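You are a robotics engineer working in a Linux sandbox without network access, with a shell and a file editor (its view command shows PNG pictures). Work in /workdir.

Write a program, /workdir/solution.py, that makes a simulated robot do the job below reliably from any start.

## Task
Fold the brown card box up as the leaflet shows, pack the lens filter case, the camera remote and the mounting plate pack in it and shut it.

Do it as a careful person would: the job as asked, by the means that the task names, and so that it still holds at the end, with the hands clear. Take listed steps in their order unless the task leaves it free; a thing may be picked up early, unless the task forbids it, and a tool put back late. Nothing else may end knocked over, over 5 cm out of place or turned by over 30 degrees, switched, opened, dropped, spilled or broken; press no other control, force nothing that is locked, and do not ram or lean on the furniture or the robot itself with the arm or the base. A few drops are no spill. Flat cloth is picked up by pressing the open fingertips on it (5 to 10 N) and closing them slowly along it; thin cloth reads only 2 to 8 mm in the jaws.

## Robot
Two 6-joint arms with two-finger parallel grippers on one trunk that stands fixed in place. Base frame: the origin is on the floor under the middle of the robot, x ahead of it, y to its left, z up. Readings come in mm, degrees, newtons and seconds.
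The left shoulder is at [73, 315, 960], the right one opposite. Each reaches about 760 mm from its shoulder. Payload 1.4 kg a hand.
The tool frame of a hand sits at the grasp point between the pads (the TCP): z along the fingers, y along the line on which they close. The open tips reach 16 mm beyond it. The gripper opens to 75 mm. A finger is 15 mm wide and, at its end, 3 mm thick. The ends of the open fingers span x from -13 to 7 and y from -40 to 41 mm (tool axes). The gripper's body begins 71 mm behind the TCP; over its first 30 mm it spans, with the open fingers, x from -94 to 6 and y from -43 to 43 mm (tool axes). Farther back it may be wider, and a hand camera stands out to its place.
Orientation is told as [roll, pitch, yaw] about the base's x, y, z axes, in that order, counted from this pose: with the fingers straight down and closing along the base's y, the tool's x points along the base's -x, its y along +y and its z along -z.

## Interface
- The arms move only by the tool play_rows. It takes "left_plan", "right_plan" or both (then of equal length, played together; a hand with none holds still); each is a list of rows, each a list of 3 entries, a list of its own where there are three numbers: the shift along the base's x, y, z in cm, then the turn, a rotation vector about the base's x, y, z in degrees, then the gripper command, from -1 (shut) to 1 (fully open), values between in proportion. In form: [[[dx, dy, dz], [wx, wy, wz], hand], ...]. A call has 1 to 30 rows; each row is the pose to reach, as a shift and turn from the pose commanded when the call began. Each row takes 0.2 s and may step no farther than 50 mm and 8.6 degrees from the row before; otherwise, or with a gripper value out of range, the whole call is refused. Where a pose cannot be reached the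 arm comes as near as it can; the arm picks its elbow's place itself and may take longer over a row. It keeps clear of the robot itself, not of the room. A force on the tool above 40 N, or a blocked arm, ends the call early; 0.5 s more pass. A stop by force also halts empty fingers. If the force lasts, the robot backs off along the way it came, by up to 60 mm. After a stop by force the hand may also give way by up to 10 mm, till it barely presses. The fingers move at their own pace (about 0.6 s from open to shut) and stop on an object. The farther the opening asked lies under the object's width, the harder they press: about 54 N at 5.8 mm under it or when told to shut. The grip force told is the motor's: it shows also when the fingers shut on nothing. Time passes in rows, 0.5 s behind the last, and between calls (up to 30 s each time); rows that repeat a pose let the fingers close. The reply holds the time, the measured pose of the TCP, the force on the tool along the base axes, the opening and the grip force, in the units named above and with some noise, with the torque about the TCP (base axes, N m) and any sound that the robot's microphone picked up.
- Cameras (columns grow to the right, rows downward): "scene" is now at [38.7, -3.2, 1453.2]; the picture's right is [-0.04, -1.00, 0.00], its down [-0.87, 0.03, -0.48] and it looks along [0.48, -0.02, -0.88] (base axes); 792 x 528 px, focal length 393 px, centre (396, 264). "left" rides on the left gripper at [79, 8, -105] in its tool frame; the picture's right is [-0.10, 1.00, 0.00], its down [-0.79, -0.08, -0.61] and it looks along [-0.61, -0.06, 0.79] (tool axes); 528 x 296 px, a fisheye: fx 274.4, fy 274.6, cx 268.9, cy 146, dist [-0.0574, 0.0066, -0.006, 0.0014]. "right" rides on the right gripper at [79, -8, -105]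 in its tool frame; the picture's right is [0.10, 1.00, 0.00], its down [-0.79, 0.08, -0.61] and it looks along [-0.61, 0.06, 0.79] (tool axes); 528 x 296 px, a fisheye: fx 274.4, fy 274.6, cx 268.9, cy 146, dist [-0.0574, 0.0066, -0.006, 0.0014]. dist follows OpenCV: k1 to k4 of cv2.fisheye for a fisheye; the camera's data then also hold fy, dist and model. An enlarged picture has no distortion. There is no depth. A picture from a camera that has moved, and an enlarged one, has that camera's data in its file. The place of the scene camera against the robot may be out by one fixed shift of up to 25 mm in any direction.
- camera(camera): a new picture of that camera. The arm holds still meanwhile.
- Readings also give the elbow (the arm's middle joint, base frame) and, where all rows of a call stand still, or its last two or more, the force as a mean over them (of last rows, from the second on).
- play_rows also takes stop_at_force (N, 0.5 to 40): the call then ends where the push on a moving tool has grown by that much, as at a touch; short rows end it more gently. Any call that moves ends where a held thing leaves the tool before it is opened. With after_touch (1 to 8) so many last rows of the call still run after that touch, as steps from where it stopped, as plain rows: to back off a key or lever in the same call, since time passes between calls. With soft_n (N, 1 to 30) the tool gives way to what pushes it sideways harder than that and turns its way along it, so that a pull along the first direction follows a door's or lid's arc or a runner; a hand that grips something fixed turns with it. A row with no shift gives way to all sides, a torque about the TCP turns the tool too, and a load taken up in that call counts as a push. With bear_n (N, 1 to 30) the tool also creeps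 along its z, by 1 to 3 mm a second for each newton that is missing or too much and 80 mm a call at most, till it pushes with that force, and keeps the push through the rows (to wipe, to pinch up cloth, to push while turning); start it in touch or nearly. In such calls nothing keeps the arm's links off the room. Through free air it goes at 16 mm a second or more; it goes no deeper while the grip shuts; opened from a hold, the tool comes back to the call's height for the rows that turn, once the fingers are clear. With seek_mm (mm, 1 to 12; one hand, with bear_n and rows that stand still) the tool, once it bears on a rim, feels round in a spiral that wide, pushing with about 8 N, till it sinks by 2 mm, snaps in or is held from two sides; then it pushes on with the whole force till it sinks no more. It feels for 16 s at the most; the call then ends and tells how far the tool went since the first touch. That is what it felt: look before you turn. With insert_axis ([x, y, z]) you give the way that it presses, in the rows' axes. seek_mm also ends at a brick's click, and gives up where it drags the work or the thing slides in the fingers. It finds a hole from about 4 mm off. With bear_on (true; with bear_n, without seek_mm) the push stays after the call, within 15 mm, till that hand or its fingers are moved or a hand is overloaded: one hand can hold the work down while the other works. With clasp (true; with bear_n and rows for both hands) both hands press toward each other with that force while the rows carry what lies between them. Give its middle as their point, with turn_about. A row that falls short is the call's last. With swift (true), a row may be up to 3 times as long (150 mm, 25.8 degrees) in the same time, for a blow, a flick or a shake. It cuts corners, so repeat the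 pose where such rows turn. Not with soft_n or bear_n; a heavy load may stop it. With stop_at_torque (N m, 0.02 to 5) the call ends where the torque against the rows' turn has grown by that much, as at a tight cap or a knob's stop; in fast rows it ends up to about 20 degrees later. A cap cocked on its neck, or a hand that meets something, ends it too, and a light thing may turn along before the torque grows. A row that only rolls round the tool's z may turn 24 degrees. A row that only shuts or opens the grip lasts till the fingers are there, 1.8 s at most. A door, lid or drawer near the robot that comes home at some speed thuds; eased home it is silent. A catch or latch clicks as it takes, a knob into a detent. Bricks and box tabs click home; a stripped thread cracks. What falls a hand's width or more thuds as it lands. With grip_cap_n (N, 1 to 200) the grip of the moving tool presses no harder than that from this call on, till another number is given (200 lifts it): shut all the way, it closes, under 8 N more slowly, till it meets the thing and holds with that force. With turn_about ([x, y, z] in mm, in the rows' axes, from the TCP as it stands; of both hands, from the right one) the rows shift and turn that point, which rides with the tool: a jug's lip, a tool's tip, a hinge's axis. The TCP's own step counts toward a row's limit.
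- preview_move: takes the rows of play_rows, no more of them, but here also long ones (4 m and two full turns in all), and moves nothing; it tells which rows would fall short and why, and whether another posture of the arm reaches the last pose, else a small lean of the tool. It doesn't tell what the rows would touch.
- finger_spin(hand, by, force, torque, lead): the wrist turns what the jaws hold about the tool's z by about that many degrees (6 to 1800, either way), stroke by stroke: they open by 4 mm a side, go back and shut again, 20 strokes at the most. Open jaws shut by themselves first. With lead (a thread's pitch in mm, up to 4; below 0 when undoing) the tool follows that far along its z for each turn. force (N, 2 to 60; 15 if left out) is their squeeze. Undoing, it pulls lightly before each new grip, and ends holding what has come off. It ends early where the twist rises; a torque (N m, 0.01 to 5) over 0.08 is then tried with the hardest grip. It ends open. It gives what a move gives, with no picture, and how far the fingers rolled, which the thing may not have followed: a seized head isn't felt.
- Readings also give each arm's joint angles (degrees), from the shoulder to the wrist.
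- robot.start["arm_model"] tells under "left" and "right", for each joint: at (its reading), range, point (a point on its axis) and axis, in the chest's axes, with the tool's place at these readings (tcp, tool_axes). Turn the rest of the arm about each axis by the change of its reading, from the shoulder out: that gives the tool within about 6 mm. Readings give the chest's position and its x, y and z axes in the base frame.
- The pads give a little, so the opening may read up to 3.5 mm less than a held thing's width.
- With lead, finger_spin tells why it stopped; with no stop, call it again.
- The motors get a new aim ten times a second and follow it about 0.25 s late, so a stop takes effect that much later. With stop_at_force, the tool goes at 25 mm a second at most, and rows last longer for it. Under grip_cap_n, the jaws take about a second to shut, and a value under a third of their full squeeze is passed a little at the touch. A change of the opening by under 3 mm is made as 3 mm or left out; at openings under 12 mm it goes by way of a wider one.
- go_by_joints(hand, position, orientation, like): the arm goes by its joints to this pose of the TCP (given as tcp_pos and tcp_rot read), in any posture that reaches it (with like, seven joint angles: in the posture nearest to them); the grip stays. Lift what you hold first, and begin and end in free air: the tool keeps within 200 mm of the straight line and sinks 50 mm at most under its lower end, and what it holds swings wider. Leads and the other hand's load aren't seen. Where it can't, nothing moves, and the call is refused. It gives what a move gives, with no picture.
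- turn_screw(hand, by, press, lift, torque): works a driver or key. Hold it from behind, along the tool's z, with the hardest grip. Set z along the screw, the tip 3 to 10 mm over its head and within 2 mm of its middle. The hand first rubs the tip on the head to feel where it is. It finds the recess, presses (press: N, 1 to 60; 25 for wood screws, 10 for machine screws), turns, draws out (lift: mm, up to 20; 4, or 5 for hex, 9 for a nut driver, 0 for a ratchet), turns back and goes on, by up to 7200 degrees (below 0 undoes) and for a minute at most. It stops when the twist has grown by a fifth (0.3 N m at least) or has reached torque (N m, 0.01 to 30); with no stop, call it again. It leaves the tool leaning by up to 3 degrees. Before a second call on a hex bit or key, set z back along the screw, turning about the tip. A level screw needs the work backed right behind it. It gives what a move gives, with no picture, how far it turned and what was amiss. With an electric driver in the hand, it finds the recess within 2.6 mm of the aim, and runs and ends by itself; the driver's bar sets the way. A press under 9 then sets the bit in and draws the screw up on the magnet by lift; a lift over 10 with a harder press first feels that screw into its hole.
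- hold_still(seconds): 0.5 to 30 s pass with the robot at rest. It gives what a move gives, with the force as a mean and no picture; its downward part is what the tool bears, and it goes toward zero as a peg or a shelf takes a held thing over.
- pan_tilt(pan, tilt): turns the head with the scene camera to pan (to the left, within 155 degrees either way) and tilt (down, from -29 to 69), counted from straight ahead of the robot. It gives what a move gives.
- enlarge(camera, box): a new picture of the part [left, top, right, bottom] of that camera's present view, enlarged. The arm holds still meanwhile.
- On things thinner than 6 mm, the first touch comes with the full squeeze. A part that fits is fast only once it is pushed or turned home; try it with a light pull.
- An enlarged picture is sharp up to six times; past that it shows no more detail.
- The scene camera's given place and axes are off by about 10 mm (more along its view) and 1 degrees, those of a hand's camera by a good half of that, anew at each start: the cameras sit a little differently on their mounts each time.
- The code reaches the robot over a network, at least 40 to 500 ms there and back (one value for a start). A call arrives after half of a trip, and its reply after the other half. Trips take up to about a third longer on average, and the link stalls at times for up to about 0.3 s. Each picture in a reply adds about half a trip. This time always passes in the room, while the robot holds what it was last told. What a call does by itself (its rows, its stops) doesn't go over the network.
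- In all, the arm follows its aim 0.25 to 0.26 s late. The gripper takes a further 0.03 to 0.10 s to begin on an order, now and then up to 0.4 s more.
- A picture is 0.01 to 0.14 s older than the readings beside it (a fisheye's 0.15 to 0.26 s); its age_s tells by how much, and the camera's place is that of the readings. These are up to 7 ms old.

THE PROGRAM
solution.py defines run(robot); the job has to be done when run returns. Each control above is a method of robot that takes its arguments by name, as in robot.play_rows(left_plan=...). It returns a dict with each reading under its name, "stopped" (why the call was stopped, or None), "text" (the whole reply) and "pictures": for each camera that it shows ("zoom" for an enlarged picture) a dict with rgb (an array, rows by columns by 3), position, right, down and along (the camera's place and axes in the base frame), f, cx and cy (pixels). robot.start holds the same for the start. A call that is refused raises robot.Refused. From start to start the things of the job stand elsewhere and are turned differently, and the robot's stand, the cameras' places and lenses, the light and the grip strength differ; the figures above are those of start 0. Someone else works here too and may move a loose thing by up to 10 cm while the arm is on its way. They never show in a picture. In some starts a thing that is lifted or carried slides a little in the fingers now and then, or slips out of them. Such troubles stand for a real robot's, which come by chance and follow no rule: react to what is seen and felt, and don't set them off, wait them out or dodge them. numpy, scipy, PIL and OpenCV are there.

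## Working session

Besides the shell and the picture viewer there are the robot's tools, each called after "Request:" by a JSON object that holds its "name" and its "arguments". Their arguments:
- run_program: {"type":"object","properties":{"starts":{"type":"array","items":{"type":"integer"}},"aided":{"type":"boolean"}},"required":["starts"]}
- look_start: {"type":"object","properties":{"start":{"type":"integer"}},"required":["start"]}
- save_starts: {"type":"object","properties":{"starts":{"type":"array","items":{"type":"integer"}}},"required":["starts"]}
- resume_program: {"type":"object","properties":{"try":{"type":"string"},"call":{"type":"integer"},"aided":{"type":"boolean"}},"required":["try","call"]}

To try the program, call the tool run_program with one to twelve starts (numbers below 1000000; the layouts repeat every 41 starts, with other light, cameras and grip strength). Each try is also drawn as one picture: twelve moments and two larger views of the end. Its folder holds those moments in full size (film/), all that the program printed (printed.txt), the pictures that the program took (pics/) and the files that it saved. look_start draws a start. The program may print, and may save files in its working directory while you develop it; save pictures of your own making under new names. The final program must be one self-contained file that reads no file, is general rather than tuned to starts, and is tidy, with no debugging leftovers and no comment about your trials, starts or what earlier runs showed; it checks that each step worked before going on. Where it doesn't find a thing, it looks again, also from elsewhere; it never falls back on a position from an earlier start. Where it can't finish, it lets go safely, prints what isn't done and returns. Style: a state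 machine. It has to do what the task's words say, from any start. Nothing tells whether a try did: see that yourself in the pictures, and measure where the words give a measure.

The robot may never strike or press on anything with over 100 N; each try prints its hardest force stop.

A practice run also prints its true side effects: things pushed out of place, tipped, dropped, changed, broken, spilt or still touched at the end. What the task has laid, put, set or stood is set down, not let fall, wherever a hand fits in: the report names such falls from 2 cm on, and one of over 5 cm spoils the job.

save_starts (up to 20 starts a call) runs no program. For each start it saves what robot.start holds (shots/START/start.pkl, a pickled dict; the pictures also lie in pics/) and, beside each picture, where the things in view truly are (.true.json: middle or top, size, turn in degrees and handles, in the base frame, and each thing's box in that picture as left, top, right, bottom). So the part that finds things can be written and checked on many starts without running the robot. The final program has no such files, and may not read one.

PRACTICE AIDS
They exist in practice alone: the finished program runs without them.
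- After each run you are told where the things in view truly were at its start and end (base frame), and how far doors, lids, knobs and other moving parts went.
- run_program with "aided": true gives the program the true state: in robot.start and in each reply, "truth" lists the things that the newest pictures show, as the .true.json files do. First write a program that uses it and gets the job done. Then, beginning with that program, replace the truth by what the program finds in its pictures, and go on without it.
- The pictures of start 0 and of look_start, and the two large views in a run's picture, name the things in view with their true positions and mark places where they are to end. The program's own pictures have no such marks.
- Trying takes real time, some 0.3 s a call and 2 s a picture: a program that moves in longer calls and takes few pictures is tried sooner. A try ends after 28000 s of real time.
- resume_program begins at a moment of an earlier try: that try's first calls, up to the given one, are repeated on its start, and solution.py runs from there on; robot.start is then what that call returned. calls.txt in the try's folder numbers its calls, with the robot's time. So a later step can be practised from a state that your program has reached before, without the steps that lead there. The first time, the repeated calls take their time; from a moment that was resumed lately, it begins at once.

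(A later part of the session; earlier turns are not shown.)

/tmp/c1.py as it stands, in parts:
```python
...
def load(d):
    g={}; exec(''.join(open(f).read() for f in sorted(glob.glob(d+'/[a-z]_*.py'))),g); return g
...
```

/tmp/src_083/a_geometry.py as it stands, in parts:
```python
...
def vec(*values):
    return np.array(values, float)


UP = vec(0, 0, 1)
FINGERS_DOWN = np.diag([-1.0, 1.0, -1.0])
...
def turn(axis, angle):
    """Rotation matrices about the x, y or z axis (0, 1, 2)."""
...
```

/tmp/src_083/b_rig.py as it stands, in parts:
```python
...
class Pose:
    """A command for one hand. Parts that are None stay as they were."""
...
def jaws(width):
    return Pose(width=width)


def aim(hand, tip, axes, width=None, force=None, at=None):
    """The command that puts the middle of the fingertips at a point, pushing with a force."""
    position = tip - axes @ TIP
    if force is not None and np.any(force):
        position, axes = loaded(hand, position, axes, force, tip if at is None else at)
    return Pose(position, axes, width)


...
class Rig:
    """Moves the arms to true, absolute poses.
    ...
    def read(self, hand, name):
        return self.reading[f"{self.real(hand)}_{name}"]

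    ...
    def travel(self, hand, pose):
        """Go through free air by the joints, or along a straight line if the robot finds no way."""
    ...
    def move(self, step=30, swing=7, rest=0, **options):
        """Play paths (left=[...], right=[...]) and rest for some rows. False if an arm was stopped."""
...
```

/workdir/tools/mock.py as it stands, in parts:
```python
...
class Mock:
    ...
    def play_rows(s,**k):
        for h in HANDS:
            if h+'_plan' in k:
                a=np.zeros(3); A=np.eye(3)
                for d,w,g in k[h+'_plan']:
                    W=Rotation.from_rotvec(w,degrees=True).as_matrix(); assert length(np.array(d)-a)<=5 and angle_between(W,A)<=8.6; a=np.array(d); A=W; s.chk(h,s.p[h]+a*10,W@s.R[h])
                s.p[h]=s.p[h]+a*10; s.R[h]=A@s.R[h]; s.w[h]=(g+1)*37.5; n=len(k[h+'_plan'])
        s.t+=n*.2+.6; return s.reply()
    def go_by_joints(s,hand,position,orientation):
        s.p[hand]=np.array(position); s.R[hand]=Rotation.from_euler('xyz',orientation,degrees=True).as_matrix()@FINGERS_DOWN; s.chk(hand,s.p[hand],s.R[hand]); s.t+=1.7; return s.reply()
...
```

View /workdir/runs/094_start7/film.png

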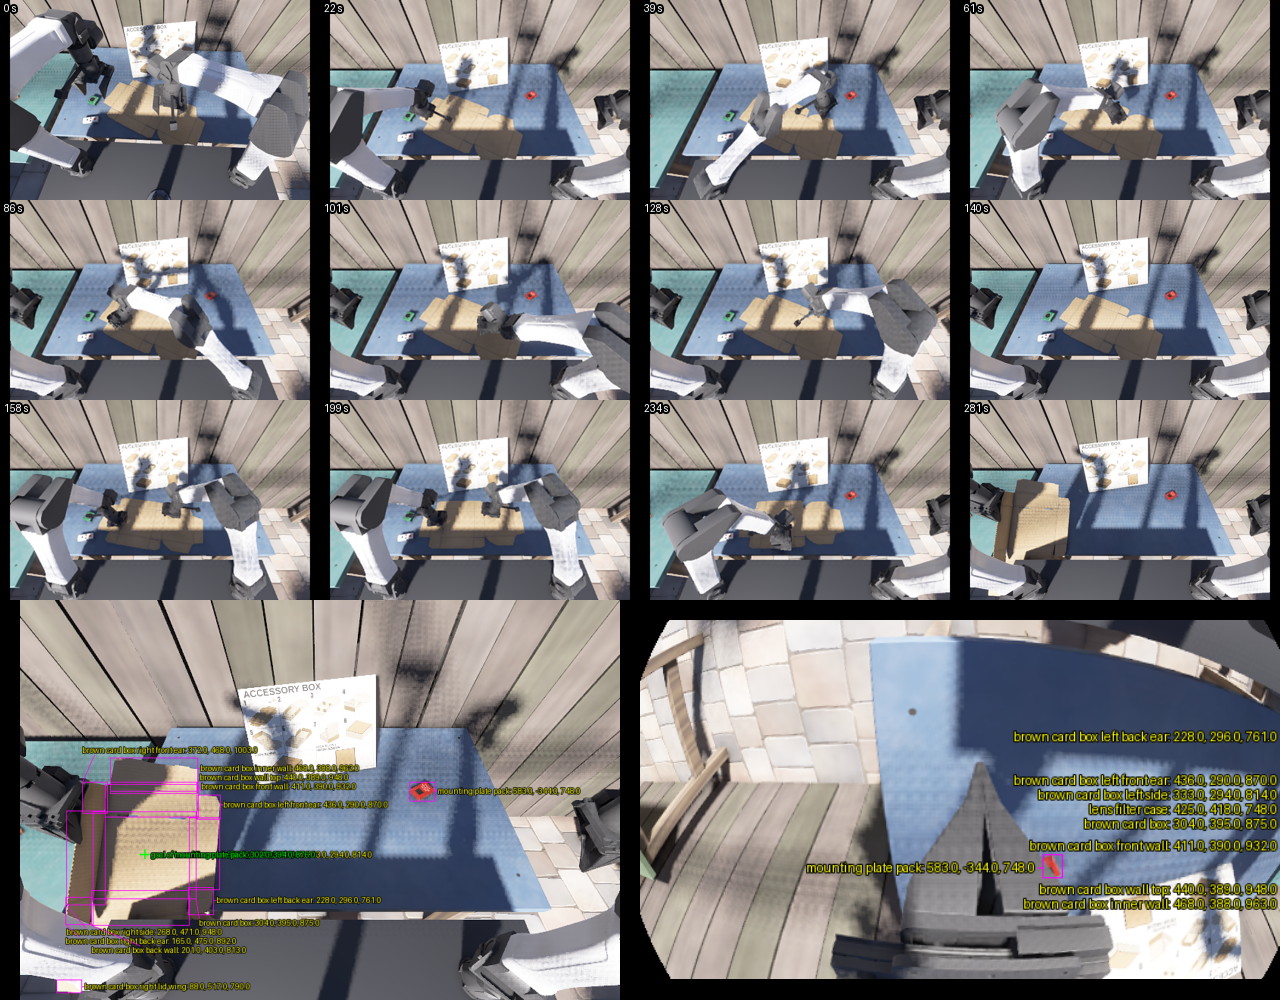

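```bash
cd /workdir; cat > solution.py <<'E'
def run(robot):
    rows=[[[0,0,0],[0,8*i,0],1] for i in range(1,8)]+[[[0,0,0],[0,8*i,0],0] for i in range(6,-1,-1)]
    for sgn in (1,-1):
        rows=[[[0,0,0],[sgn*8*i,0,0],1] for i in range(1,13)]+[[[0,0,0],[sgn*8*i,0,0],0] for i in range(11,-1,-1)]
        r=robot.play_rows(left_plan=rows)
        print(r['stopped']); print('\n'.join(l for l in r['text'].split('\n') if not l.startswith(('right_','chest','head'))))
        robot.go_by_joints(hand='left',position=robot.start['left_tcp_pos'],orientation=robot.start['left_tcp_rot'])
E
grep -h "out of reach" runs/0[89]*/log.txt | sed 's/^ *! [0-9]* //' | cut -c1-170 | sed 's/[0-9.]\+/N/g' | sort | uniq -c | sort -rn | head -20
```

```text
     30 travel table_views left hand out of reach, row N (row N: joint N at its end (N is at the shoulder); short by N mm and N degrees)
     25 travel table_views right hand out of reach, row N (row N: joint N at its end (N is at the shoulder); short by N mm and N degrees)
     12 go fold_over left hand out of reach, row N (row N: joint N at its end (N is at the shoulder); short by N mm and N degrees)
     10 go seat_tabs left hand out of reach, row N (row N: the arm can't take that pose from this posture; short by N mm and N degrees)
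      6 unhold roll_front right hand out of reach, row N (row N: the arm can't take that pose from this posture; short by N mm and N degrees)
      2 go ramp left hand out of reach, row N (row N: the arm can't take that pose from this posture; short by N mm and N degrees)
      2 g go left hand out of reach, row N (row N: the arm can't take that pose from this posture; short by N mm and N degrees)
      1 go pick right hand out of reach, row N (row N: the arm would meet the robot's body; short by N mm and N degrees)
```

Request:
{"name": "run_program", "arguments": {"starts": [0], "aided": true}}

```text
start 0: the program ran to its end; ended at 8 s after 4 calls; force stops 0; side effects: none; picture: runs/095_start0/film.png
truly, at the start (base frame, mm): brown card box middle [519.0, 156.0, 741.0], turned -172.0 degrees; lens filter case middle [445.0, 439.0, 748.0], turned -167.0 degrees; brown card box inside top [519.0, 154.0, 743.0], turned -172.0 degrees; camera remote middle [647.0, 448.0, 748.0], turned 176.0 degrees; mounting plate pack middle [424.0, -384.0, 748.0], turned 142.0 degrees; brown card box right back ear middle [416.0, 22.0, 741.0], turned to 0.0 degrees (shut 90.0, open 0.0); brown card box right side middle [399.0, 139.0, 741.0], turned to -0.0 degrees (shut 90.0, open 0.0); brown card box right lid wing middle [444.0, -98.0, 741.0], turned to 0.0 degrees (shut 90.0, open 0.0); brown card box back wall middle [536.0, 36.0, 741.0], turned to -0.0 degrees (shut 90.0, open 0.0); brown card box right front ear middle [382.0, 255.0, 741.0], turned to -0.0 degrees (shut 90.0, open 0.0); brown card box lid middle [552.0, -79.0, 741.0], turned to 0.0 degrees (shut 90.0, open 0.0); brown card box lid flap middle [568.0, -189.0, 741.0],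 turned to 0.0 degrees (shut 90.0, open 0.0); brown card box inner wall middle [492.0, 341.0, 741.0], turned to -0.0 degrees (shut 90.0, open 0.0); brown card box front wall middle [501.0, 276.0, 741.0], turned to -0.0 degrees (shut 90.0, open 0.0); brown card box wall top middle [497.0, 309.0, 741.0], turned to -0.0 degrees (shut 90.0, open 0.0); brown card box left back ear middle [655.0, 57.0, 741.0], turned to 0.0 degrees (shut 90.0, open 0.0)
truly, at the end (base frame, mm): brown card box middle [519.0, 156.0, 741.0], turned -172.0 degrees; lens filter case middle [445.0, 439.0, 748.0], turned -167.0 degrees; brown card box inside top [519.0, 154.0, 743.0], turned -172.0 degrees; camera remote middle [647.0, 448.0, 748.0], turned 176.0 degrees; mounting plate pack middle [424.0, -384.0, 748.0], turned 142.0 degrees; brown card box right back ear middle [416.0, 22.0, 741.0], turned to 0.0 degrees (shut 90.0, open 0.0); brown card box right side middle [399.0, 139.0, 741.0], turned to -0.0 degrees (shut 90.0, open 0.0); brown card box right lid wing middle [444.0, -98.0, 741.0], turned to 0.0 degrees (shut 90.0, open 0.0); brown card box back wall middle [536.0, 36.0, 741.0], turned to -0.0 degrees (shut 90.0, open 0.0); brown card box right front ear middle [382.0, 255.0, 741.0], turned to -0.0 degrees (shut 90.0, open 0.0); brown card box lid middle [552.0, -79.0, 741.0], turned to 0.0 degrees (shut 90.0, open 0.0); brown card box lid flap middle [568.0, -189.0, 741.0], turned to 0.0 degrees (shut 90.0, open 0.0); brown card box inner wall middle [492.0, 341.0, 741.0], turned to -0.0 degrees (shut 90.0, open 0.0); brown card box front wall middle [501.0, 276.0, 741.0], turned to -0.0 degrees (shut 90.0, open 0.0); brown card box wall top middle [497.0, 309.0, 741.0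], turned to -0.0 degrees (shut 90.0, open 0.0); brown card box left back ear middle [655.0, 57.0, 741.0], turned to 0.0 degrees (shut 90.0, open 0.0)
truly, parts that move: brown card box right back ear turns from 90 (shut) to 0 (open) degrees: 0 at the start, 0 to 0 on the way, 0 at the end; brown card box right side turns from 90 (shut) to 0 (open) degrees: -0 at the start, -0 to -0 on the way, -0 at the end; brown card box right lid wing turns from 90 (shut) to 0 (open) degrees: 0 at the start, 0 to 0 on the way, 0 at the end; brown card box back wall turns from 90 (shut) to 0 (open) degrees: -0 at the start, -0 to -0 on the way, -0 at the end; brown card box right front ear turns from 90 (shut) to 0 (open) degrees: -0 at the start, -0 to -0 on the way, -0 at the end; brown card box lid turns from 90 (shut) to 0 (open) degrees: 0 at the start, 0 to 0 on the way, 0 at the end; brown card box lid flap turns from 90 (shut) to 0 (open) degrees: 0 at the start, 0 to 0 on the way, 0 at the end; brown card box inner wall turns from 90 (shut) to 0 (open) degrees: -0 at the start, -0 to -0 on the way, -0 at the end
None
clock: 3.0
left_tcp_pos: [204.2, 518.7, 993.0]
left_tcp_rot: [91.2, -1.4, 0.0]
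left_ft_force: [-0.3, 0.8, 2.1]
left_ft_torque: [-0.03, 0.0, -0.04]
left_opening: 75.1
left_grasp_force: 0.2
left_joint angles: [-15.5, 4.0, 0.0, 170.5, -88.8, 164.4, -92.7]
left_elbow: [97.1, 310.2, 1222.8]
left hand out of reach, approached as far as the arm can: row 12 (row 12: joint 4 at its end (1 is at the shoulder); short by 1.0 mm and 6.0 degrees)
left joints allow a turn about the tool's z of: [10.0, -100.0]
None
clock: 6.3
left_tcp_pos: [201.4, 515.6, 986.5]
left_tcp_rot: [-12.8, 0.4, -0.1]
left_ft_force: [-0.7, -1.4, -1.0]
left_ft_torque: [-0.03, 0.0, 0.04]
left_opening: 75.1
left_grasp_force: 0.1
left_joint angles: [-53.5, 12.2, 0.0, 90.9, 87.5, 82.8, -54.3]
left_elbow: [105.0, 361.1, 1217.8]
left hand out of reach, approached as far as the arm can: row 3 (row 3: joint 4 at its end (1 is at the shoulder); short by 2.0 mm and 10.0 degrees)
left joints allow a turn about the tool's z of: [60.0, -180.0]
```

```bash
cd /workdir; sed -n 60,227p src/a_geometry.py; cat src/a_geometry.py src/b_rig.py > solution.py; cat >> solution.py <<'E'
def run(robot):
    np.set_printoptions(precision=1,suppress=True)
    rig=Rig(robot)
    P=Pose(vec(400,300,900),FINGERS_DOWN,75)
    rig.travel('left',P); rig.move(left=[P],rest=3)
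    print('start',rig.read('left','tcp_pos'),rig.read('left','tcp_rot'))
    for i in range(5):
        rig.move(left=[Pose(P.position,turn(1,-40)@FINGERS_DOWN@np.eye(3),75),Pose(P.position,turn(1,-80)@FINGERS_DOWN,75),Pose(P.position,turn(1,-120)@FINGERS_DOWN,75)] if 0 else [Pose(P.position,turn(0,-a)@FINGERS_DOWN,75) for a in (30,60,90)])
        print([l for l in rig.reading['text'].split('\n') if 'reach' in l],rig.read('left','tcp_pos'),rig.read('left','tcp_rot'),rig.read('left','joint angles'))
        rig.move(left=[P],rest=3)
        print('back',rig.read('left','tcp_pos'),rig.read('left','tcp_rot'))
E
```

```text
    matrix[..., i, j] = -sind(angle)
    return matrix


def frame(z, x):
    """Tool axes with the fingers along z and the hand's camera towards x."""
    z = unit(z)
    x = unit(x - z * (z @ x))
    return np.stack([x, np.cross(z, x), z], axis=1)


def angle_between(first, second):
    cosine = ((first * second).sum(axis=(-1, -2)) - 1) / 2
    return np.degrees(np.arccos(np.clip(cosine, -1, 1)))


def rotation(degrees):
    return Rotation.from_rotvec(degrees, degrees=True).as_matrix()


def grid(*ranges):
    """All combinations of values, one in each row."""
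    return np.stack(np.meshgrid(*ranges, indexing="ij"), axis=-1).reshape(-1, len(ranges))


def outside(points, outline):
    """How far points lie outside the convex hull of an outline; negative within it."""
    hull = cv2.convexHull(np.float32(outline[:, :2]))
    flat = np.reshape(points[..., :2], (-1, 2))
    return -np.reshape([cv2.pointPolygonTest(hull, tuple(point), True) for point in flat], points.shape[:-1])


class Place:
    """A place and heading on the table."""

    def __init__(self, x, y, yaw):
        self.x, self.y, self.yaw = float(x), float(y), float(yaw)
        self.origin = vec(x, y, TABLE)
        self.axes = turn(2, yaw)

    def point(self, a, b, z=0):
        return self.origin + self.axes @ vec(a, b, z)

    def vector(self, a, b, z=0):
        return self.axes @ vec(a, b, z)

    def world(self, points):
        return self.origin + points @ self.axes.T

    def local(self, points):
        return (points - self.origin) @ self.axes

    def shifted(self, x, y, yaw):
        return Place(self.x + x, self.y + y, self.yaw + yaw)

    def towards(self, other, share):
        x, y, _ = self.origin + share * (other.origin - self.origin)
        return Place(x, y, self.yaw + share * wrap(other.yaw - self.yaw))

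    def near(self, other, distance, angle):
        return (length(self.origin - other.origin) < distance
                and abs(wrap(self.yaw - other.yaw)) < angle)


# ---------------------------------------------------------------------------------------------
# Arm model
# ---------------------------------------------------------------------------------------------

SHOULDER = {"left": vec(60, 300, 960), "right": vec(60, -300, 960)}
WRIST_TO_TOOL = vec(44, 0, 166.3)
TIP = vec(0, 0, 16)
HAND_BODY = np.vstack([grid((6, -94), (-43, 43), [-87]), grid([100], (-25, 25), [-115])])
HAND_BALLS = np.array([(78, 0, -147), (-33, 0, -77)]), vec(36, 84)
PLATFORM = vec(-300, -425, 822), vec(150, 425, 853)
JOINT_STIFFNESS = vec(80, 80, 80, 10, 10, 10)
JOINT_FRICTION = vec(0.5, 0.9, 0.7, 0.12, 0.1, 0.05)


def inverse_kinematics(hand, position, axes):
    """Joint angles for tool poses, and the margin that is left to the arm's limits."""
    wrist = position - axes @ WRIST_TO_TOOL - SHOULDER[hand]
    j1 = atand(wrist[..., 1], wrist[..., 0])
    tool = turn(2, -j1) @ axes
    x, z = tool[..., 0], tool[..., 2]
    j5 = np.degrees(np.arcsin(np.clip(z[..., 1], -1, 1)))
    pitch = atand(-z[..., 2], z[..., 0])
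    unrolled = -turn(1, pitch)[..., 2]
    j6 = atand((x * np.cross(z, unrolled)).sum(-1), (x * unrolled).sum(-1))
    out = length(wrist[..., :2]) - 20 - 74 * cosd(pitch)
    rise = wrist[..., 2] + 74 * sind(pitch)
    upper, fore = 264.0, np.hypot(245, 60)
    spare = upper + fore - np.hypot(out, rise)
    span = np.clip(np.hypot(out, rise), 20, upper + fore - 1e-6)

    def corner(side, opposite):
        return np.degrees(np.arccos((side**2 + span**2 - opposite**2) / (2 * side * span)))

    j2 = 90 - atand(rise, out) - corner(upper, fore)
    forearm = atand(rise, out) - corner(fore, upper) - atand(60, 245)
    j3, j4 = 90 - forearm - j2, pitch + forearm
    margin = np.min([spare, 175 - j3, 88 - abs(j4), 88 - abs(j5), 118 - abs(j6)], axis=0)
    return np.stack([j1, j2, j3, j4, j5, j6], axis=-1), margin


def forward_kinematics(hand, joints):
    """The joints' places and axes, and the tool's pose."""
    links = ((2, 0, (20, 0, 0)), (1, 0, (0, 0, 264)), (1, -90, (245, 0, 60)),
             (1, 0, (74, 0, 0)), (2, 0, (0, 0, 0)), (0, 0, (0, 0, 0)))
    place = SHOULDER[hand] + 0 * joints[..., :3]
    axes, places, directions = np.eye(3), [], []
    for index, (axis, offset, link) in enumerate(links):
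        axes = axes @ turn(axis, joints[..., index] + offset)
        places.append(place)
        directions.append(axes[..., axis])
        place = place + axes @ vec(*link)
    axes = axes @ turn(1, 90)
    return np.stack(places, -2), np.stack(directions, -2), place + axes @ WRIST_TO_TOOL, axes


def moved(hand, position, axes, joints, other_joints):
    """What becomes of tool poses when their joints take other angles."""
    _, _, before, before_axes = forward_kinematics(hand, joints)
    _, _, after, after_axes = forward_kinematics(hand, other_joints)
    return position + after - before, after_axes @ np.swapaxes(before_axes, -1, -2) @ axes


def loaded(hand, position, axes, force, at):
    """The pose to command so that the soft arm, held at a pose, pushes with a force at a point."""
    joints = inverse_kinematics(hand, position, axes)[0]
    places, directions, _, _ = forward_kinematics(hand, joints)
    torque = (np.cross(directions, at[..., None, :] - places) * force[..., None, :]).sum(-1) / 1000
    return moved(hand, position, axes, joints, joints + np.degrees(torque / JOINT_STIFFNESS))


def tilted_into_reach(hand, tip, axes):
    """Tool axes, tilted away from the shoulder as far as it takes to reach a point."""
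    across = np.cross(unit((tip - SHOULDER[hand]) * (1, 1, 0)), UP)
    for tilt in range(0, 50, 5):
        tilted = rotation(across * tilt) @ axes
        if inverse_kinematics(hand, tip - tilted @ TIP, tilted)[1] > 6:
            break
    return tilted


def clearance(tips, axes):
    """How far hands stay from the platform that carries the arms."""
    centres = tips[..., None, :] + HAND_BALLS[0] @ np.swapaxes(axes, -1, -2)
    return (length(centres - np.clip(centres, *PLATFORM)) - HAND_BALLS[1]).min(-1)


def strain(hand, tips, axes):
    """A cost for rows of fingertip poses: nearness to the limits, and friction felt at the tool."""
    position = tips - axes @ TIP
    joints, margin = inverse_kinematics(hand, position, axes)
    margin = np.minimum(margin, clearance(tips, axes) - 10)
    places, directions, tool, _ = forward_kinematics(hand, joints)
    levers = np.cross(directions, tool[..., None, :] - places) / 1000
    jacobian = np.concatenate([levers, directions], axis=-1) + 1e-6 * np.eye(6)
    friction = length(abs(np.linalg.inv(jacobian)[..., :3, :]) @ JOINT_FRICTION).max(-1)
    margin = margin.min(-1)
    return np.minimum(friction, 30) + 0.3 * np.maximum(0, 20 - margin) + 5 * np.maximum(0, 3 - margin)


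def sag(hand, tip, axes, force, at):
    """How far the command has to lie from a pose for that force, in degrees or their like."""
    position = tip - axes @ TIP
    commanded, commanded_axes = loaded(hand, position, axes, force, at)
    return np.maximum(length(commanded - position) / 6, angle_between(commanded_axes, axes))
```

Request:
{"name": "run_program", "arguments": {"starts": [0], "aided": true}}

```text
start 0: the program ran to its end; ended at 34 s after 12 calls; force stops 0; side effects: none; picture: runs/096_start0/film.png
truly, at the start (base frame, mm): brown card box middle [519.0, 156.0, 741.0], turned -172.0 degrees; lens filter case middle [445.0, 439.0, 748.0], turned -167.0 degrees; brown card box inside top [519.0, 154.0, 743.0], turned -172.0 degrees; camera remote middle [647.0, 448.0, 748.0], turned 176.0 degrees; mounting plate pack middle [424.0, -384.0, 748.0], turned 142.0 degrees; brown card box right back ear middle [416.0, 22.0, 741.0], turned to 0.0 degrees (shut 90.0, open 0.0); brown card box right side middle [399.0, 139.0, 741.0], turned to -0.0 degrees (shut 90.0, open 0.0); brown card box right lid wing middle [444.0, -98.0, 741.0], turned to 0.0 degrees (shut 90.0, open 0.0); brown card box back wall middle [536.0, 36.0, 741.0], turned to -0.0 degrees (shut 90.0, open 0.0); brown card box right front ear middle [382.0, 255.0, 741.0], turned to -0.0 degrees (shut 90.0, open 0.0); brown card box lid middle [552.0, -79.0, 741.0], turned to 0.0 degrees (shut 90.0, open 0.0); brown card box lid flap middle [568.0, -189.0, 741.0], turned to 0.0 degrees (shut 90.0, open 0.0); brown card box inner wall middle [492.0, 341.0, 741.0], turned to -0.0 degrees (shut 90.0, open 0.0); brown card box front wall middle [501.0, 276.0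, 741.0], turned to -0.0 degrees (shut 90.0, open 0.0); brown card box wall top middle [497.0, 309.0, 741.0], turned to -0.0 degrees (shut 90.0, open 0.0); brown card box left back ear middle [655.0, 57.0, 741.0], turned to 0.0 degrees (shut 90.0, open 0.0)
truly, at the end (base frame, mm): brown card box middle [519.0, 156.0, 741.0], turned -172.0 degrees; lens filter case middle [445.0, 439.0, 748.0], turned -167.0 degrees; brown card box inside top [519.0, 154.0, 743.0], turned -172.0 degrees; camera remote middle [647.0, 448.0, 748.0], turned 176.0 degrees; mounting plate pack middle [424.0, -384.0, 748.0], turned 142.0 degrees; brown card box right front ear middle [382.0, 255.0, 741.0], turned to -0.0 degrees (shut 90.0, open 0.0); brown card box wall top middle [497.0, 309.0, 741.0], turned to -0.0 degrees (shut 90.0, open 0.0); brown card box inner wall middle [492.0, 341.0, 741.0], turned to -0.0 degrees (shut 90.0, open 0.0); brown card box front wall middle [501.0, 276.0, 741.0], turned to -0.0 degrees (shut 90.0, open 0.0); brown card box right side middle [399.0, 139.0, 741.0], turned to -0.0 degrees (shut 90.0, open 0.0); brown card box right back ear middle [416.0, 22.0, 741.0], turned to 0.0 degrees (shut 90.0, open 0.0); brown card box left front ear middle [622.0, 290.0, 741.0], turned to -0.0 degrees (shut 90.0, open 0.0); brown card box right lid wing middle [444.0, -98.0, 741.0], turned to 0.0 degrees (shut 90.0, open 0.0); brown card box left side middle [639.0, 173.0, 741.0], turned to 0.0 degrees (shut 90.0, open 0.0); brown card box back wall middle [536.0, 36.0, 741.0], turned to -0.0 degrees (shut 90.0, open 0.0); brown card box lid middle [552.0, -79.0, 741.0], turned to 0.0 degrees (shut 90.0, open 0.0)
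truly, parts that move: brown card box right back ear turns from 90 (shut) to 0 (open) degrees: 0 at the start, 0 to 0 on the way, 0 at the end; brown card box right side turns from 90 (shut) to 0 (open) degrees: -0 at the start, -0 to -0 on the way, -0 at the end; brown card box right lid wing turns from 90 (shut) to 0 (open) degrees: 0 at the start, 0 to 0 on the way, 0 at the end; brown card box back wall turns from 90 (shut) to 0 (open) degrees: -0 at the start, -0 to -0 on the way, -0 at the end; brown card box right front ear turns from 90 (shut) to 0 (open) degrees: -0 at the start, -0 to -0 on the way, -0 at the end; brown card box lid turns from 90 (shut) to 0 (open) degrees: 0 at the start, 0 to 0 on the way, 0 at the end; brown card box lid flap turns from 90 (shut) to 0 (open) degrees: 0 at the start, 0 to 0 on the way, 0 at the end; brown card box inner wall turns from 90 (shut) to 0 (open) degrees: -0 at the start, -0 to -0 on the way, -0 at the end
start [399.8, 300.0, 900.5] [0.1, -0.4, -0.2]
['left hand out of reach, approached as far as the arm can: row 11 (row 11: joint 4 at its end (1 is at the shoulder); short by 2.0 mm and 3.0 degrees)'] [399.1, 298.1, 899.1] [-62.4, -0.4, 0.2] [-20.8, 48.4, 0.0, 78.1, 87.3, 33.9, -39.3]
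back [399.9, 299.5, 898.4] [-0.7, 0.4, 0.1]
['left hand out of reach, approached as far as the arm can: row 11 (row 11: joint 4 at its end (1 is at the shoulder); short by 2.0 mm and 3.0 degrees)'] [398.7, 298.2, 898.8] [-62.4, 0.0, 0.1] [-20.9, 48.6, 0.0, 77.9, 87.7, 34.0, -39.3]
back [400.3, 300.4, 897.9] [-0.7, 0.2, 0.0]
['left hand out of reach, approached as far as the arm can: row 11 (row 11: joint 4 at its end (1 is at the shoulder); short by 2.0 mm and 3.0 degrees)'] [399.1, 298.2, 898.9] [-62.8, 0.0, 0.5] [-21.0, 48.7, 0.0, 77.9, 87.7, 33.6, -39.3]
back [400.9, 299.5, 898.6] [-0.7, 0.0, 0.1]
['left hand out of reach, approached as far as the arm can: row 11 (row 11: joint 4 at its end (1 is at the shoulder); short by 2.0 mm and 3.0 degrees)'] [398.8, 297.7, 899.2] [-62.8, -0.4, 0.3] [-20.9, 48.4, 0.0, 78.2, 87.5, 33.6, -39.6]
back [400.6, 300.7, 898.6] [-0.7, 0.1, 0.0]
['left hand out of reach, approached as far as the arm can: row 11 (row 11: joint 4 at its end (1 is at the shoulder); short by 2.0 mm and 3.0 degrees)'] [399.9, 298.2, 898.8] [-62.6, -0.3, 0.5] [-21.0, 48.7, 0.0, 77.9, 87.4, 33.6, -39.2]
back [400.6, 301.4, 898.2] [-0.8, 0.2, 0.4]
```

```bash
cd /workdir; cat src/a_geometry.py src/b_rig.py > solution.py; cat >> solution.py <<'E'
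def run(robot):
    np.set_printoptions(precision=1,suppress=True)
    rig=Rig(robot)
    def show(t): print(t,[l[:150] for l in rig.reading['text'].split('\n') if 'reach' in l or 'stopped' in l],rig.read('left','tcp_pos'),rig.read('left','tcp_rot'),rig.read('left','ft_force'),rig.read('left','opening'))
    tip=vec(500,150,743)
    ax=lambda a:turn(2,a)@FINGERS_DOWN
    rig.travel('left',aim('left',tip+60*UP,ax(-100)));rig.move(left=[jaws(0)],rest=3); show('above')
    rig.move(left=[aim('left',tip,ax(-100),0,-14*UP)],step=10,rest=3); show('press')
    rig.move(left=[aim('left',tip,ax(a),0,-14*UP) for a in range(-105,-175,-5)],rest=3); show('turn')
    print(rig.reading['text'])
    rig.reading=robot.play_rows(left_plan=[[[0,0,0],[0,0,0],-1]]*4); show('still')
    for i in range(4):
        rig.reading=robot.play_rows(left_plan=[[[0,0,1],[0,0,3],-1]]*3); show('up 10')
E
```

```text
(no output)
```

Request:
{"name": "run_program", "arguments": {"starts": [0], "aided": true}}

```text
start 0: the program ran to its end; ended at 17 s after 9 calls; force stops 0; side effects: gear box is still touched; picture: runs/097_start0/film.png
truly, at the start (base frame, mm): brown card box middle [519.0, 156.0, 741.0], turned -172.0 degrees; lens filter case middle [445.0, 439.0, 748.0], turned -167.0 degrees; brown card box inside top [519.0, 154.0, 743.0], turned -172.0 degrees; camera remote middle [647.0, 448.0, 748.0], turned 176.0 degrees; mounting plate pack middle [424.0, -384.0, 748.0], turned 142.0 degrees; brown card box right back ear middle [416.0, 22.0, 741.0], turned to 0.0 degrees (shut 90.0, open 0.0); brown card box right side middle [399.0, 139.0, 741.0], turned to -0.0 degrees (shut 90.0, open 0.0); brown card box right lid wing middle [444.0, -98.0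, 741.0], turned to 0.0 degrees (shut 90.0, open 0.0); brown card box back wall middle [536.0, 36.0, 741.0], turned to -0.0 degrees (shut 90.0, open 0.0); brown card box right front ear middle [382.0, 255.0, 741.0], turned to -0.0 degrees (shut 90.0, open 0.0); brown card box lid middle [552.0, -79.0, 741.0], turned to 0.0 degrees (shut 90.0, open 0.0); brown card box lid flap middle [568.0, -189.0, 741.0], turned to 0.0 degrees (shut 90.0, open 0.0); brown card box inner wall middle [492.0, 341.0, 741.0], turned to -0.0 degrees (shut 90.0, open 0.0); brown card box front wall middle [501.0, 276.0, 741.0], turned to -0.0 degrees (shut 90.0, open 0.0); brown card box wall top middle [497.0, 309.0, 741.0], turned to -0.0 degrees (shut 90.0, open 0.0); brown card box left back ear middle [655.0, 57.0, 741.0], turned to 0.0 degrees (shut 90.0, open 0.0)
truly, at the end (base frame, mm): brown card box middle [517.0, 156.0, 741.0], turned -172.0 degrees; lens filter case middle [445.0, 439.0, 748.0], turned -167.0 degrees; brown card box inside top [517.0, 155.0, 743.0], turned -172.0 degrees; camera remote middle [647.0, 448.0, 748.0], turned 176.0 degrees; mounting plate pack middle [424.0, -384.0, 748.0], turned 142.0 degrees; brown card box right side middle [397.0, 139.0, 742.0], turned to 0.0 degrees (shut 90.0, open 0.0); brown card box front wall middle [499.0, 276.0, 742.0], turned to 0.0 degrees (shut 90.0, open 0.0); brown card box right front ear middle [380.0, 255.0, 742.0], turned to 0.0 degrees (shut 90.0, open 0.0); brown card box back wall middle [534.0, 36.0, 741.0], turned to 0.0 degrees (shut 90.0, open 0.0); brown card box right back ear middle [414.0, 22.0, 742.0], turned to 0.0 degrees (shut 90.0, open 0.0); brown card box wall top middle [494.0, 309.0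, 742.0], turned to -0.0 degrees (shut 90.0, open 0.0); brown card box left side middle [637.0, 174.0, 742.0], turned to 0.0 degrees (shut 90.0, open 0.0); brown card box inner wall middle [489.0, 341.0, 742.0], turned to -0.0 degrees (shut 90.0, open 0.0); brown card box left front ear middle [619.0, 290.0, 742.0], turned to 0.0 degrees (shut 90.0, open 0.0); brown card box left back ear middle [654.0, 58.0, 742.0], turned to 0.0 degrees (shut 90.0, open 0.0); brown card box lid middle [551.0, -78.0, 742.0], turned to -0.0 degrees (shut 90.0, open 0.0)
truly, parts that move: brown card box right back ear turns from 90 (shut) to 0 (open) degrees: 0 at the start, 0 to 0 on the way, 0 at the end; brown card box right side turns from 90 (shut) to 0 (open) degrees: -0 at the start, -0 to -0 on the way, 0 at the end; brown card box right lid wing turns from 90 (shut) to 0 (open) degrees: 0 at the start, 0 to 0 on the way, 0 at the end; brown card box back wall turns from 90 (shut) to 0 (open) degrees: -0 at the start, -0 to -0 on the way, 0 at the end; brown card box right front ear turns from 90 (shut) to 0 (open) degrees: -0 at the start, -0 to -0 on the way, 0 at the end; brown card box lid turns from 90 (shut) to 0 (open) degrees: 0 at the start, 0 to 0 on the way, -0 at the end; brown card box lid flap turns from 90 (shut) to 0 (open) degrees: 0 at the start, 0 to 0 on the way, 0 at the end; brown card box inner wall turns from 90 (shut) to 0 (open) degrees: -0 at the start, -0 to -0 on the way, -0 at the end
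above [] [499.4, 149.2, 818.2] [0.0, -0.2, -100.1] [0.0, -0.6, 0.3] 0.0
press [] [483.0, 151.0, 758.0] [-3.8, -1.0, -99.9] [-1.4, -0.8, 15.4] 0.0
turn ['left hand out of reach, approached as far as the arm can: row 9 (row 9: joint 6 at its end (1 is at the shoulder); short by 3.0 mm and 3.0 degrees)'] [479.4, 151.9, 758.2] [-3.4, -2.3, -140.6] [-1.0, -0.4, 16.4] 0.0
clock: 9.9
left_tcp_pos: [479.4, 151.9, 758.2]
left_tcp_rot: [-3.4, -2.3, -140.6]
left_ft_force: [-1.0, -0.4, 16.4]
left_ft_torque: [0.07, 0.02, 0.06]
left_opening: 0.0
left_grasp_force: 41.0
left_joint angles: [24.3, 50.5, 0.0, 83.8, 49.8, 89.5, -116.4]
left_elbow: [264.0, 208.0, 1128.1]
left hand out of reach, approached as far as the arm can: row 9 (row 9: joint 6 at its end (1 is at the shoulder); short by 3.0 mm and 3.0 degrees)
right_tcp_pos: [272.6, -10.4, 951.0]
right_tcp_rot: [0.2, 0.0, 0.2]
right_ft_force: [0.4, 0.1, 0.5]
right_ft_torque: [0.0, 0.0, -0.03]
right_opening: 75.1
right_grasp_force: 0.1
right_joint angles: [48.4, 25.7, 0.0, 79.6, 74.6, 89.8, 48.2]
right_elbow: [149.0, -199.0, 1198.0]
left joints allow a turn about the tool's z of: [0.0, -240.0]
chest position: [-0.2, -0.2, 960.1]
chest axes: [[1.0, 0.0, 0.0003], [0.0, 1.0, 0.0001], [-0.0003, -0.0001, 1.0]]
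head pan, tilt: [-2.2, 61.1]
still [] [479.4, 151.9, 758.2] [-3.4, -2.3, -140.6] [-0.4, -0.5, 17.1] 0.0
up 10 [] [479.1, 152.1, 758.5] [-3.3, -2.5, -139.2] [-1.1, 0.2, 11.0] 0.0
up 10 [] [478.4, 152.4, 759.4] [-3.0, -2.9, -136.6] [-1.0, 0.6, 5.2] 0.0
up 10 [] [476.8, 152.0, 759.9] [-2.5, -4.0, -133.2] [-0.6, 1.0, 4.1] 0.0
up 10 [] [461.5, 156.0, 760.3] [-5.5, -6.1, -129.6] [-2.2, 1.7, 1.6] 0.0
```

```bash
cd /workdir; grep -H "fold_over \(near\|far\) left" runs/094_*/log.txt | sed 's/runs.094_//; s/.log.txt//' ; python3 -c "
import pickle; s=pickle.load(open('shots/0/start.pkl','rb')); m=s['arm_model']['left']; print([j['range'] for j in m['joints']] if 'joints' in m else m)"; grep -n "def box" -A48 src/d_vision.py
```

```text
start1:203 fold_over near left (410,140,10) -> True [55 -1 -20 c17]
start1:259 fold_over far left (410,140,10) -> True [-55 -1 0 c12]
start12:199 fold_over near left (410,140,10) -> True [55 -1 -20 c17]
start12:234 fold_over far left (410,140,10) -> True [-55 -1 0 c12]
start15:217 fold_over far left (370,140,10) -> True [-28 -1 0 c11]
start15:275 fold_over near left (390,140,10) -> True [55 -1 -20 c17]
start15:290 fold_over far left (390,140,10) -> True [-55 -1 0 c11]
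start16:186 fold_over far left (370,140,10) -> True [-28 -1 0 c11]
start16:248 fold_over near left (390,140,10) -> True [55 -1 -20 c17]
start16:263 fold_over far left (390,140,10) -> True [-55 -1 0 c11]
start17:244 fold_over near left (410,140,10) -> True [28 -1 -20 c17]
start17:280 fold_over far left (410,140,10) -> True [-55 -1 0 c12]
start19:235 fold_over far left (370,140,10) -> True [-28 -1 0 c11]
start19:298 fold_over near left (390,140,10) -> True [28 -1 -20 c17]
start19:313 fold_over far left (390,140,10) -> True [-55 -1 0 c12]
start2:181 fold_over near left (390,140,10) -> True [28 -1 -20 c17]
start2:240 fold_over far left (390,140,10) -> True [-55 -1 0 c11]
start20:224 fold_over near left (390,140,10) -> True [28 -1 -20 c17]
start20:281 fold_over far left (390,140,10) -> True [-55 -1 0 c11]
start39:228 fold_over far left (402,140,10) -> True [-55 -1 0 c12]
start39:284 fold_over near left (402,140,10) -> False [28 -1 -20 c23]
start39:315 fold_over near left (402,140,10) -> False [28 -1 -20 c23]
start39:326 fold_over near left (402,140,10) -> True [28 -1 -20 c23]
start39:341 fold_over far left (402,140,10) -> True [-55 -1 0 c12]
start6:198 fold_over far left (370,140,10) -> True [-28 -1 0 c11]
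start6:257 fold_over near left (390,140,10) -> False [55 -1 -20 c17]
start6:286 fold_over near left (390,140,10) -> True [55 -1 -20 c17]
start6:301 fold_over far left (390,140,10) -> True [-55 -1 0 c11]
start7:203 fold_over near left (390,140,10) -> True [28 -1 -20 c17]
start9:208 fold_over near left (410,140,10) -> True [28 -1 -20 c17]
start9:389 fold_over far left (410,140,10) -> True [-55 -1 0 c12]
{'at': [-48.86, 2.64, 0.0, 99.85, 77.1, 90.82, -48.78], 'range': [[-148.0, 173.0], [-88.0, 118.0], [0.0, 0.0], [2.0, 175.0], [-88.0, 88.0], [2.0, 178.0], [-118.0, 118.0]], 'point': [[60.0, 300.0, -40.9], [73.2, 315.0, 0.0], [73.2, 315.0, 0.0], [81.2, 324.2, 263.7], [247.1, 514.1, 269.3], [273.4, 544.3, 195.6], [247.2, 515.1, 160.0]], 'axis': [[0.0, 0.0, -1.0], [-0.7531, 0.6579, 0.0], [0.0, 0.0, 0.0], [-0.7531, 0.6579, 0.0], [-0.7531, 0.6579, 0.0], [0.6579, 0.7531, 0.0071], [0.0061, -0.0148, 0.9999]], 'slides': [False, False, False, False, False, False, False], 'tcp': [202.4, 516.9, 29.3], 'tool_axes': [[-1.0, -0.0015, 0.006], [-0.0015, 0.9999, 0.0148], [-0.0061, 0.0148, -0.9999]]}
519:    def box(self, former, goal, expected):
520-        """The box as it is now. It may have gone to a goal, and some of its angles may have changed within ranges."""
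521-        places = [former.place] + ([goal] if goal else [])
522-        for margin in (35, 150, 300):
523-            limits = [former.changed(place, **{name: ends[end] for name, ends in expected.items()})
524-                      for place in places for end in (0, 1)]
525-            view = self.enlarged(np.concatenate([box.corners() for box in limits]), margin)
526-            fit = BoxFit(view, self.colours, self.background, former)
527-            box = fit.fit(places, expected)
528-            if fit.quality(box) > 0.5 and view.shows(box.corners()).all():
529-                return box
530-            places = places + [box.place]
531-        raise Stuck("the box is not to be seen as expected")
532-
533-    def table_views(self):
534-        """Ever closer views of the whole table, the last ones from the hands."""
535-        yield self.from_head(self.picture("scene"))
536-        for y in (300, -300):
537-            yield self.enlarged(grid((200, 800), (y - 340, y + 340), [TABLE]), 0)
538-        for hand, side in zip(HANDS, (1, -1)):
539-            for y, yaw in ((330, -80), (430, 0), (330, 70), (120, -90)):
540-                tip = vec(400, side * y, TABLE + 235)
541-                self.rig.travel(hand, aim(hand, tip, tilted_into_reach(hand, tip, turn(2, side * yaw) @ FINGERS_DOWN)))
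542-                self.rig.move(**{hand: [jaws(0)]}, rest=2)
543-                view = self.from_hand(hand)
544-                self.rig.park()
545-                yield view
546-
547-    def search(self, name, box):
548-        """Look for a thing all over the table. What the head finds has to bear a close look."""
549-        region = np.uint8((GROUND[..., 0] > self.table_edge) & (abs(GROUND[..., 1]) < 680))
550-        for view in self.table_views():
551-            for place in ItemFit(view, name, box).find(region):
552-                found = place if view.fisheye else self.item(name, place, box)
553-                if found:
554-                    return found
555-        raise Stuck(f"the {name} is not to be seen")
556-
557-    def items(self, box):
558-        """The places of the three things."""
559-        for name in ITEMS:
560-            former = self.last_seen.get(name)
561-            self.last_seen[name] = former and self.item(name, former, box) or self.search(name, box)
562-        return dict(self.last_seen)
563-
564-    def item(self, name, near, box, hand=None):
565-        """A close look from the head or a hand for a thing near a place. None if it is not there."""
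566-        corners = item_corners(name, near)
567-        view = self.from_hand(hand) if hand else self.enlarged(corners, 40)
```

```bash
cd /workdir; grep -v items runs/094_start9/log.txt | sed -n 1,45p | cut -c1-200; cat dev/snap.py; sed -n 1,30p tools/resume.py
```

```text
survey 127 (422,125,-11)  edge 267.0 sign 1 colours [0.5099999904632568, -0.25]
   left 18 18 [-3.5 -0.4  0.5 -3.6  2.6 -0.2 -0.3  0.3 -0.8 -1.4 -0.9  0.   1.   2.6  2.2 -0.3  0.1 -0.1]
   right 18 18 [-2.1  1.8 -1.6  5.4 -1.7  0.7 -0.9 -0.2 -0.7 -1.8 -0.2  0.1  9.4 -2.6 -9.3  0.1  0.4  0.1]
   true (420,140,-8) 
    133 hover pack (440,-316,156) | true (437,-310,156) z0 tilt0
133 pick mounting plate pack -> True
137 put mounting plate pack 30 -> True
    146 (422,125,-11) 
149 drag (422,125,-11) (449,140,10) 267.0
    161 (436,139,2) nw=2
161 drag (436,139,2) (449,140,10) 267.0
    173 (444,141,5) 
173 pry near left 267.0 0 [55 -1 -20 c12]
    186 (444,139,5) n=12
189 pry near left 267.0 0 [55 -1 -20 c12]
    205 (441,138,6) n=19
208 fold_over near left (410,140,10) -> True [28 -1 -20 c17]
    219 (416,137,10) n=81
222 pry far left 267.0 0 [-55 -1 0 c26]
    239 (414,136,11) 
242 pry far left 267.0 -6 [-55 -1 0 c26]
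    258 (414,136,11) 
261 pry far left 267.0 0 [-55 -1 0 c25]
    275 (412,135,11) 
278 pry far left 267.0 5 [-55 -1 0 c25]
    293 (406,132,12) 
296 pry far left 267.0 -11 [-55 -1 0 c23]
    310 (407,133,12) 
313 pry far left 267.0 -5 [-55 -1 0 c23]
    329 (406,133,12) f=2
332 pry far left 267.0 9 [-55 -1 0 c23]
    346 (405,132,12) 
349 pry far left 267.0 0 [-55 -1 0 c23]
    364 (402,131,13) 
  ! 382 go pry stopped in row 3 (left hand): the held thing left the tool
367 pry far left 267.0 -6 [-55 -1 0 c22]
    386 (395,128,14) f=20 | true f:12
389 fold_over far left (410,140,10) -> True [-55 -1 0 c12]
    400 (406,135,10) f=81 | true f:85 ff:-5
406 turn_ear near front ear
414 turn_ear far front ear
422 turn_ear far back ear
430 turn_ear near back ear
    442 (391,138,13) n=82 f=82 nf=86 ff=90 fb=88 nb=86
445 pry inner left 267.0 0 [-16 -1 0 c9]
SC=[]
def snap(rig,P,w):
    p=SC[0]; d=P*(1,rig.sign,1)-p['position']; z=d@p['along']; u,v=p['cx']+p['f']*d@p['right']/z,p['cy']+p['f']*d@p['down']/z; h=w/2*p['f']/z
    rig.call('enlarge',camera='scene',box=[int(u-h),int(v-h*2/3),int(u+h),int(v+h*2/3)])
def begin(robot,mirror=False):
    note(robot.start); rig=Rig(robot)
    if mirror: rig.mirror()
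    SC.append(rig.call('camera',camera='scene')['pictures']['scene']); return rig,Hands(rig)
def watch(rig,B,at,w,hands=HANDS,pics=True):
    def wrapit(name):
        f=getattr(Rig,name)
        def g(self,*a,**k):
            r=f(self,*a,**k)
            if pics: snap(rig,B.place.point(*at),w)
            log(NCALL[0],name,sys._getframe(2 if name=='move' and sys._getframe(1).f_code.co_name=='go' else 1).f_lineno,*[x for h in hands for x in(h[0],B.place.local(rig.tip(h)),rig.width(h),B.place.axes.T@rig.force(h),np.round(rig.read(h,'joint angles')).astype(int).tolist())],show(true_box(rig,B),B) if pics else '')
            return r
        setattr(Rig,name,g)
    wrapit('move'); wrapit('travel')
#!/usr/bin/env python3
# resume.py run call state [extra files] : build a solution.py that goes on from a moment of a try
import sys,pickle,zlib,base64,subprocess,cv2,numpy as np
d,n,state=sys.argv[1],int(sys.argv[2]),sys.argv[3]
D=pickle.load(open(f'/workdir/runs/{d}/data.pkl','rb'))
S=[e for e in D if e['tag']=='survey'][-1]; B=[e for e in D if e['tag']=='box' and e['n']<=n]
room=cv2.imread(f'/workdir/runs/{d}/room.png',0)[::-1,::-1]
st=dict(S,room=np.ascontiguousarray(room),background=np.int8(np.round(S['background'].astype(float)*20)),now=B[-1]['now'] if B else S['box'],truth0=S['truth'],truth=B[-1]['truth'] if B else S['truth']); st.pop('told')
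open('/workdir/dev/_resume.py','w').write('''
import zlib,base64
ST=pickle.loads(zlib.decompress(base64.b64decode(%r)))
def restore(robot):
    job=Job(robot); rig,eyes=job.rig,job.eyes; RIG[0]=rig; NCALL[0]=%d
    if ST['sign']<0: rig.mirror()
    eyes.head=View(eyes.picture('scene'),rig.sign); eyes.head.position,eyes.head.axes=ST['head'][:2]
    for h in HANDS:
        c=eyes.cameras[h]=HandCamera(h,View(eyes.picture(h),rig.sign),rig.told(h)); c.errors=ST['errors'][h]; rig.arms[h]=c.arm(c.errors)
    eyes.colours,eyes.table_edge=ST['colours'],ST['edge']; eyes.background=np.float32(ST['background'])/20; eyes.room=ST['room']/3.0
    job.box=Box(Place(*ST['now'][:3]),ST['now'][3]); job.places=work_places(eyes.table_edge); job.state=%r
    if 'truth' in robot.start and 'box' in ST['truth0']:
        now=dict(TRUTH); TRUTH.update(ST['truth0']); OFF[0]=(true_box(rig).place,Place(*ST['box'][:3])); TRUTH.update(ST['truth']); TRUTH.update(now)
    DATA.append(dict(ST,told=None,truth=ST['truth0'],background=np.float16(eyes.background))); cv2.imwrite('room.png',ST['room'][::-1,::-1])
    return job
def _run(robot):
    job=restore(robot)
    (experiment if 'experiment' in globals() else Job.run)(job)
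'''%(base64.b64encode(zlib.compress(pickle.dumps(st))).decode(),n,state))
subprocess.run(['/workdir/tools/mk','dev/check.py','dev/_resume.py',*sys.argv[4:]])
```

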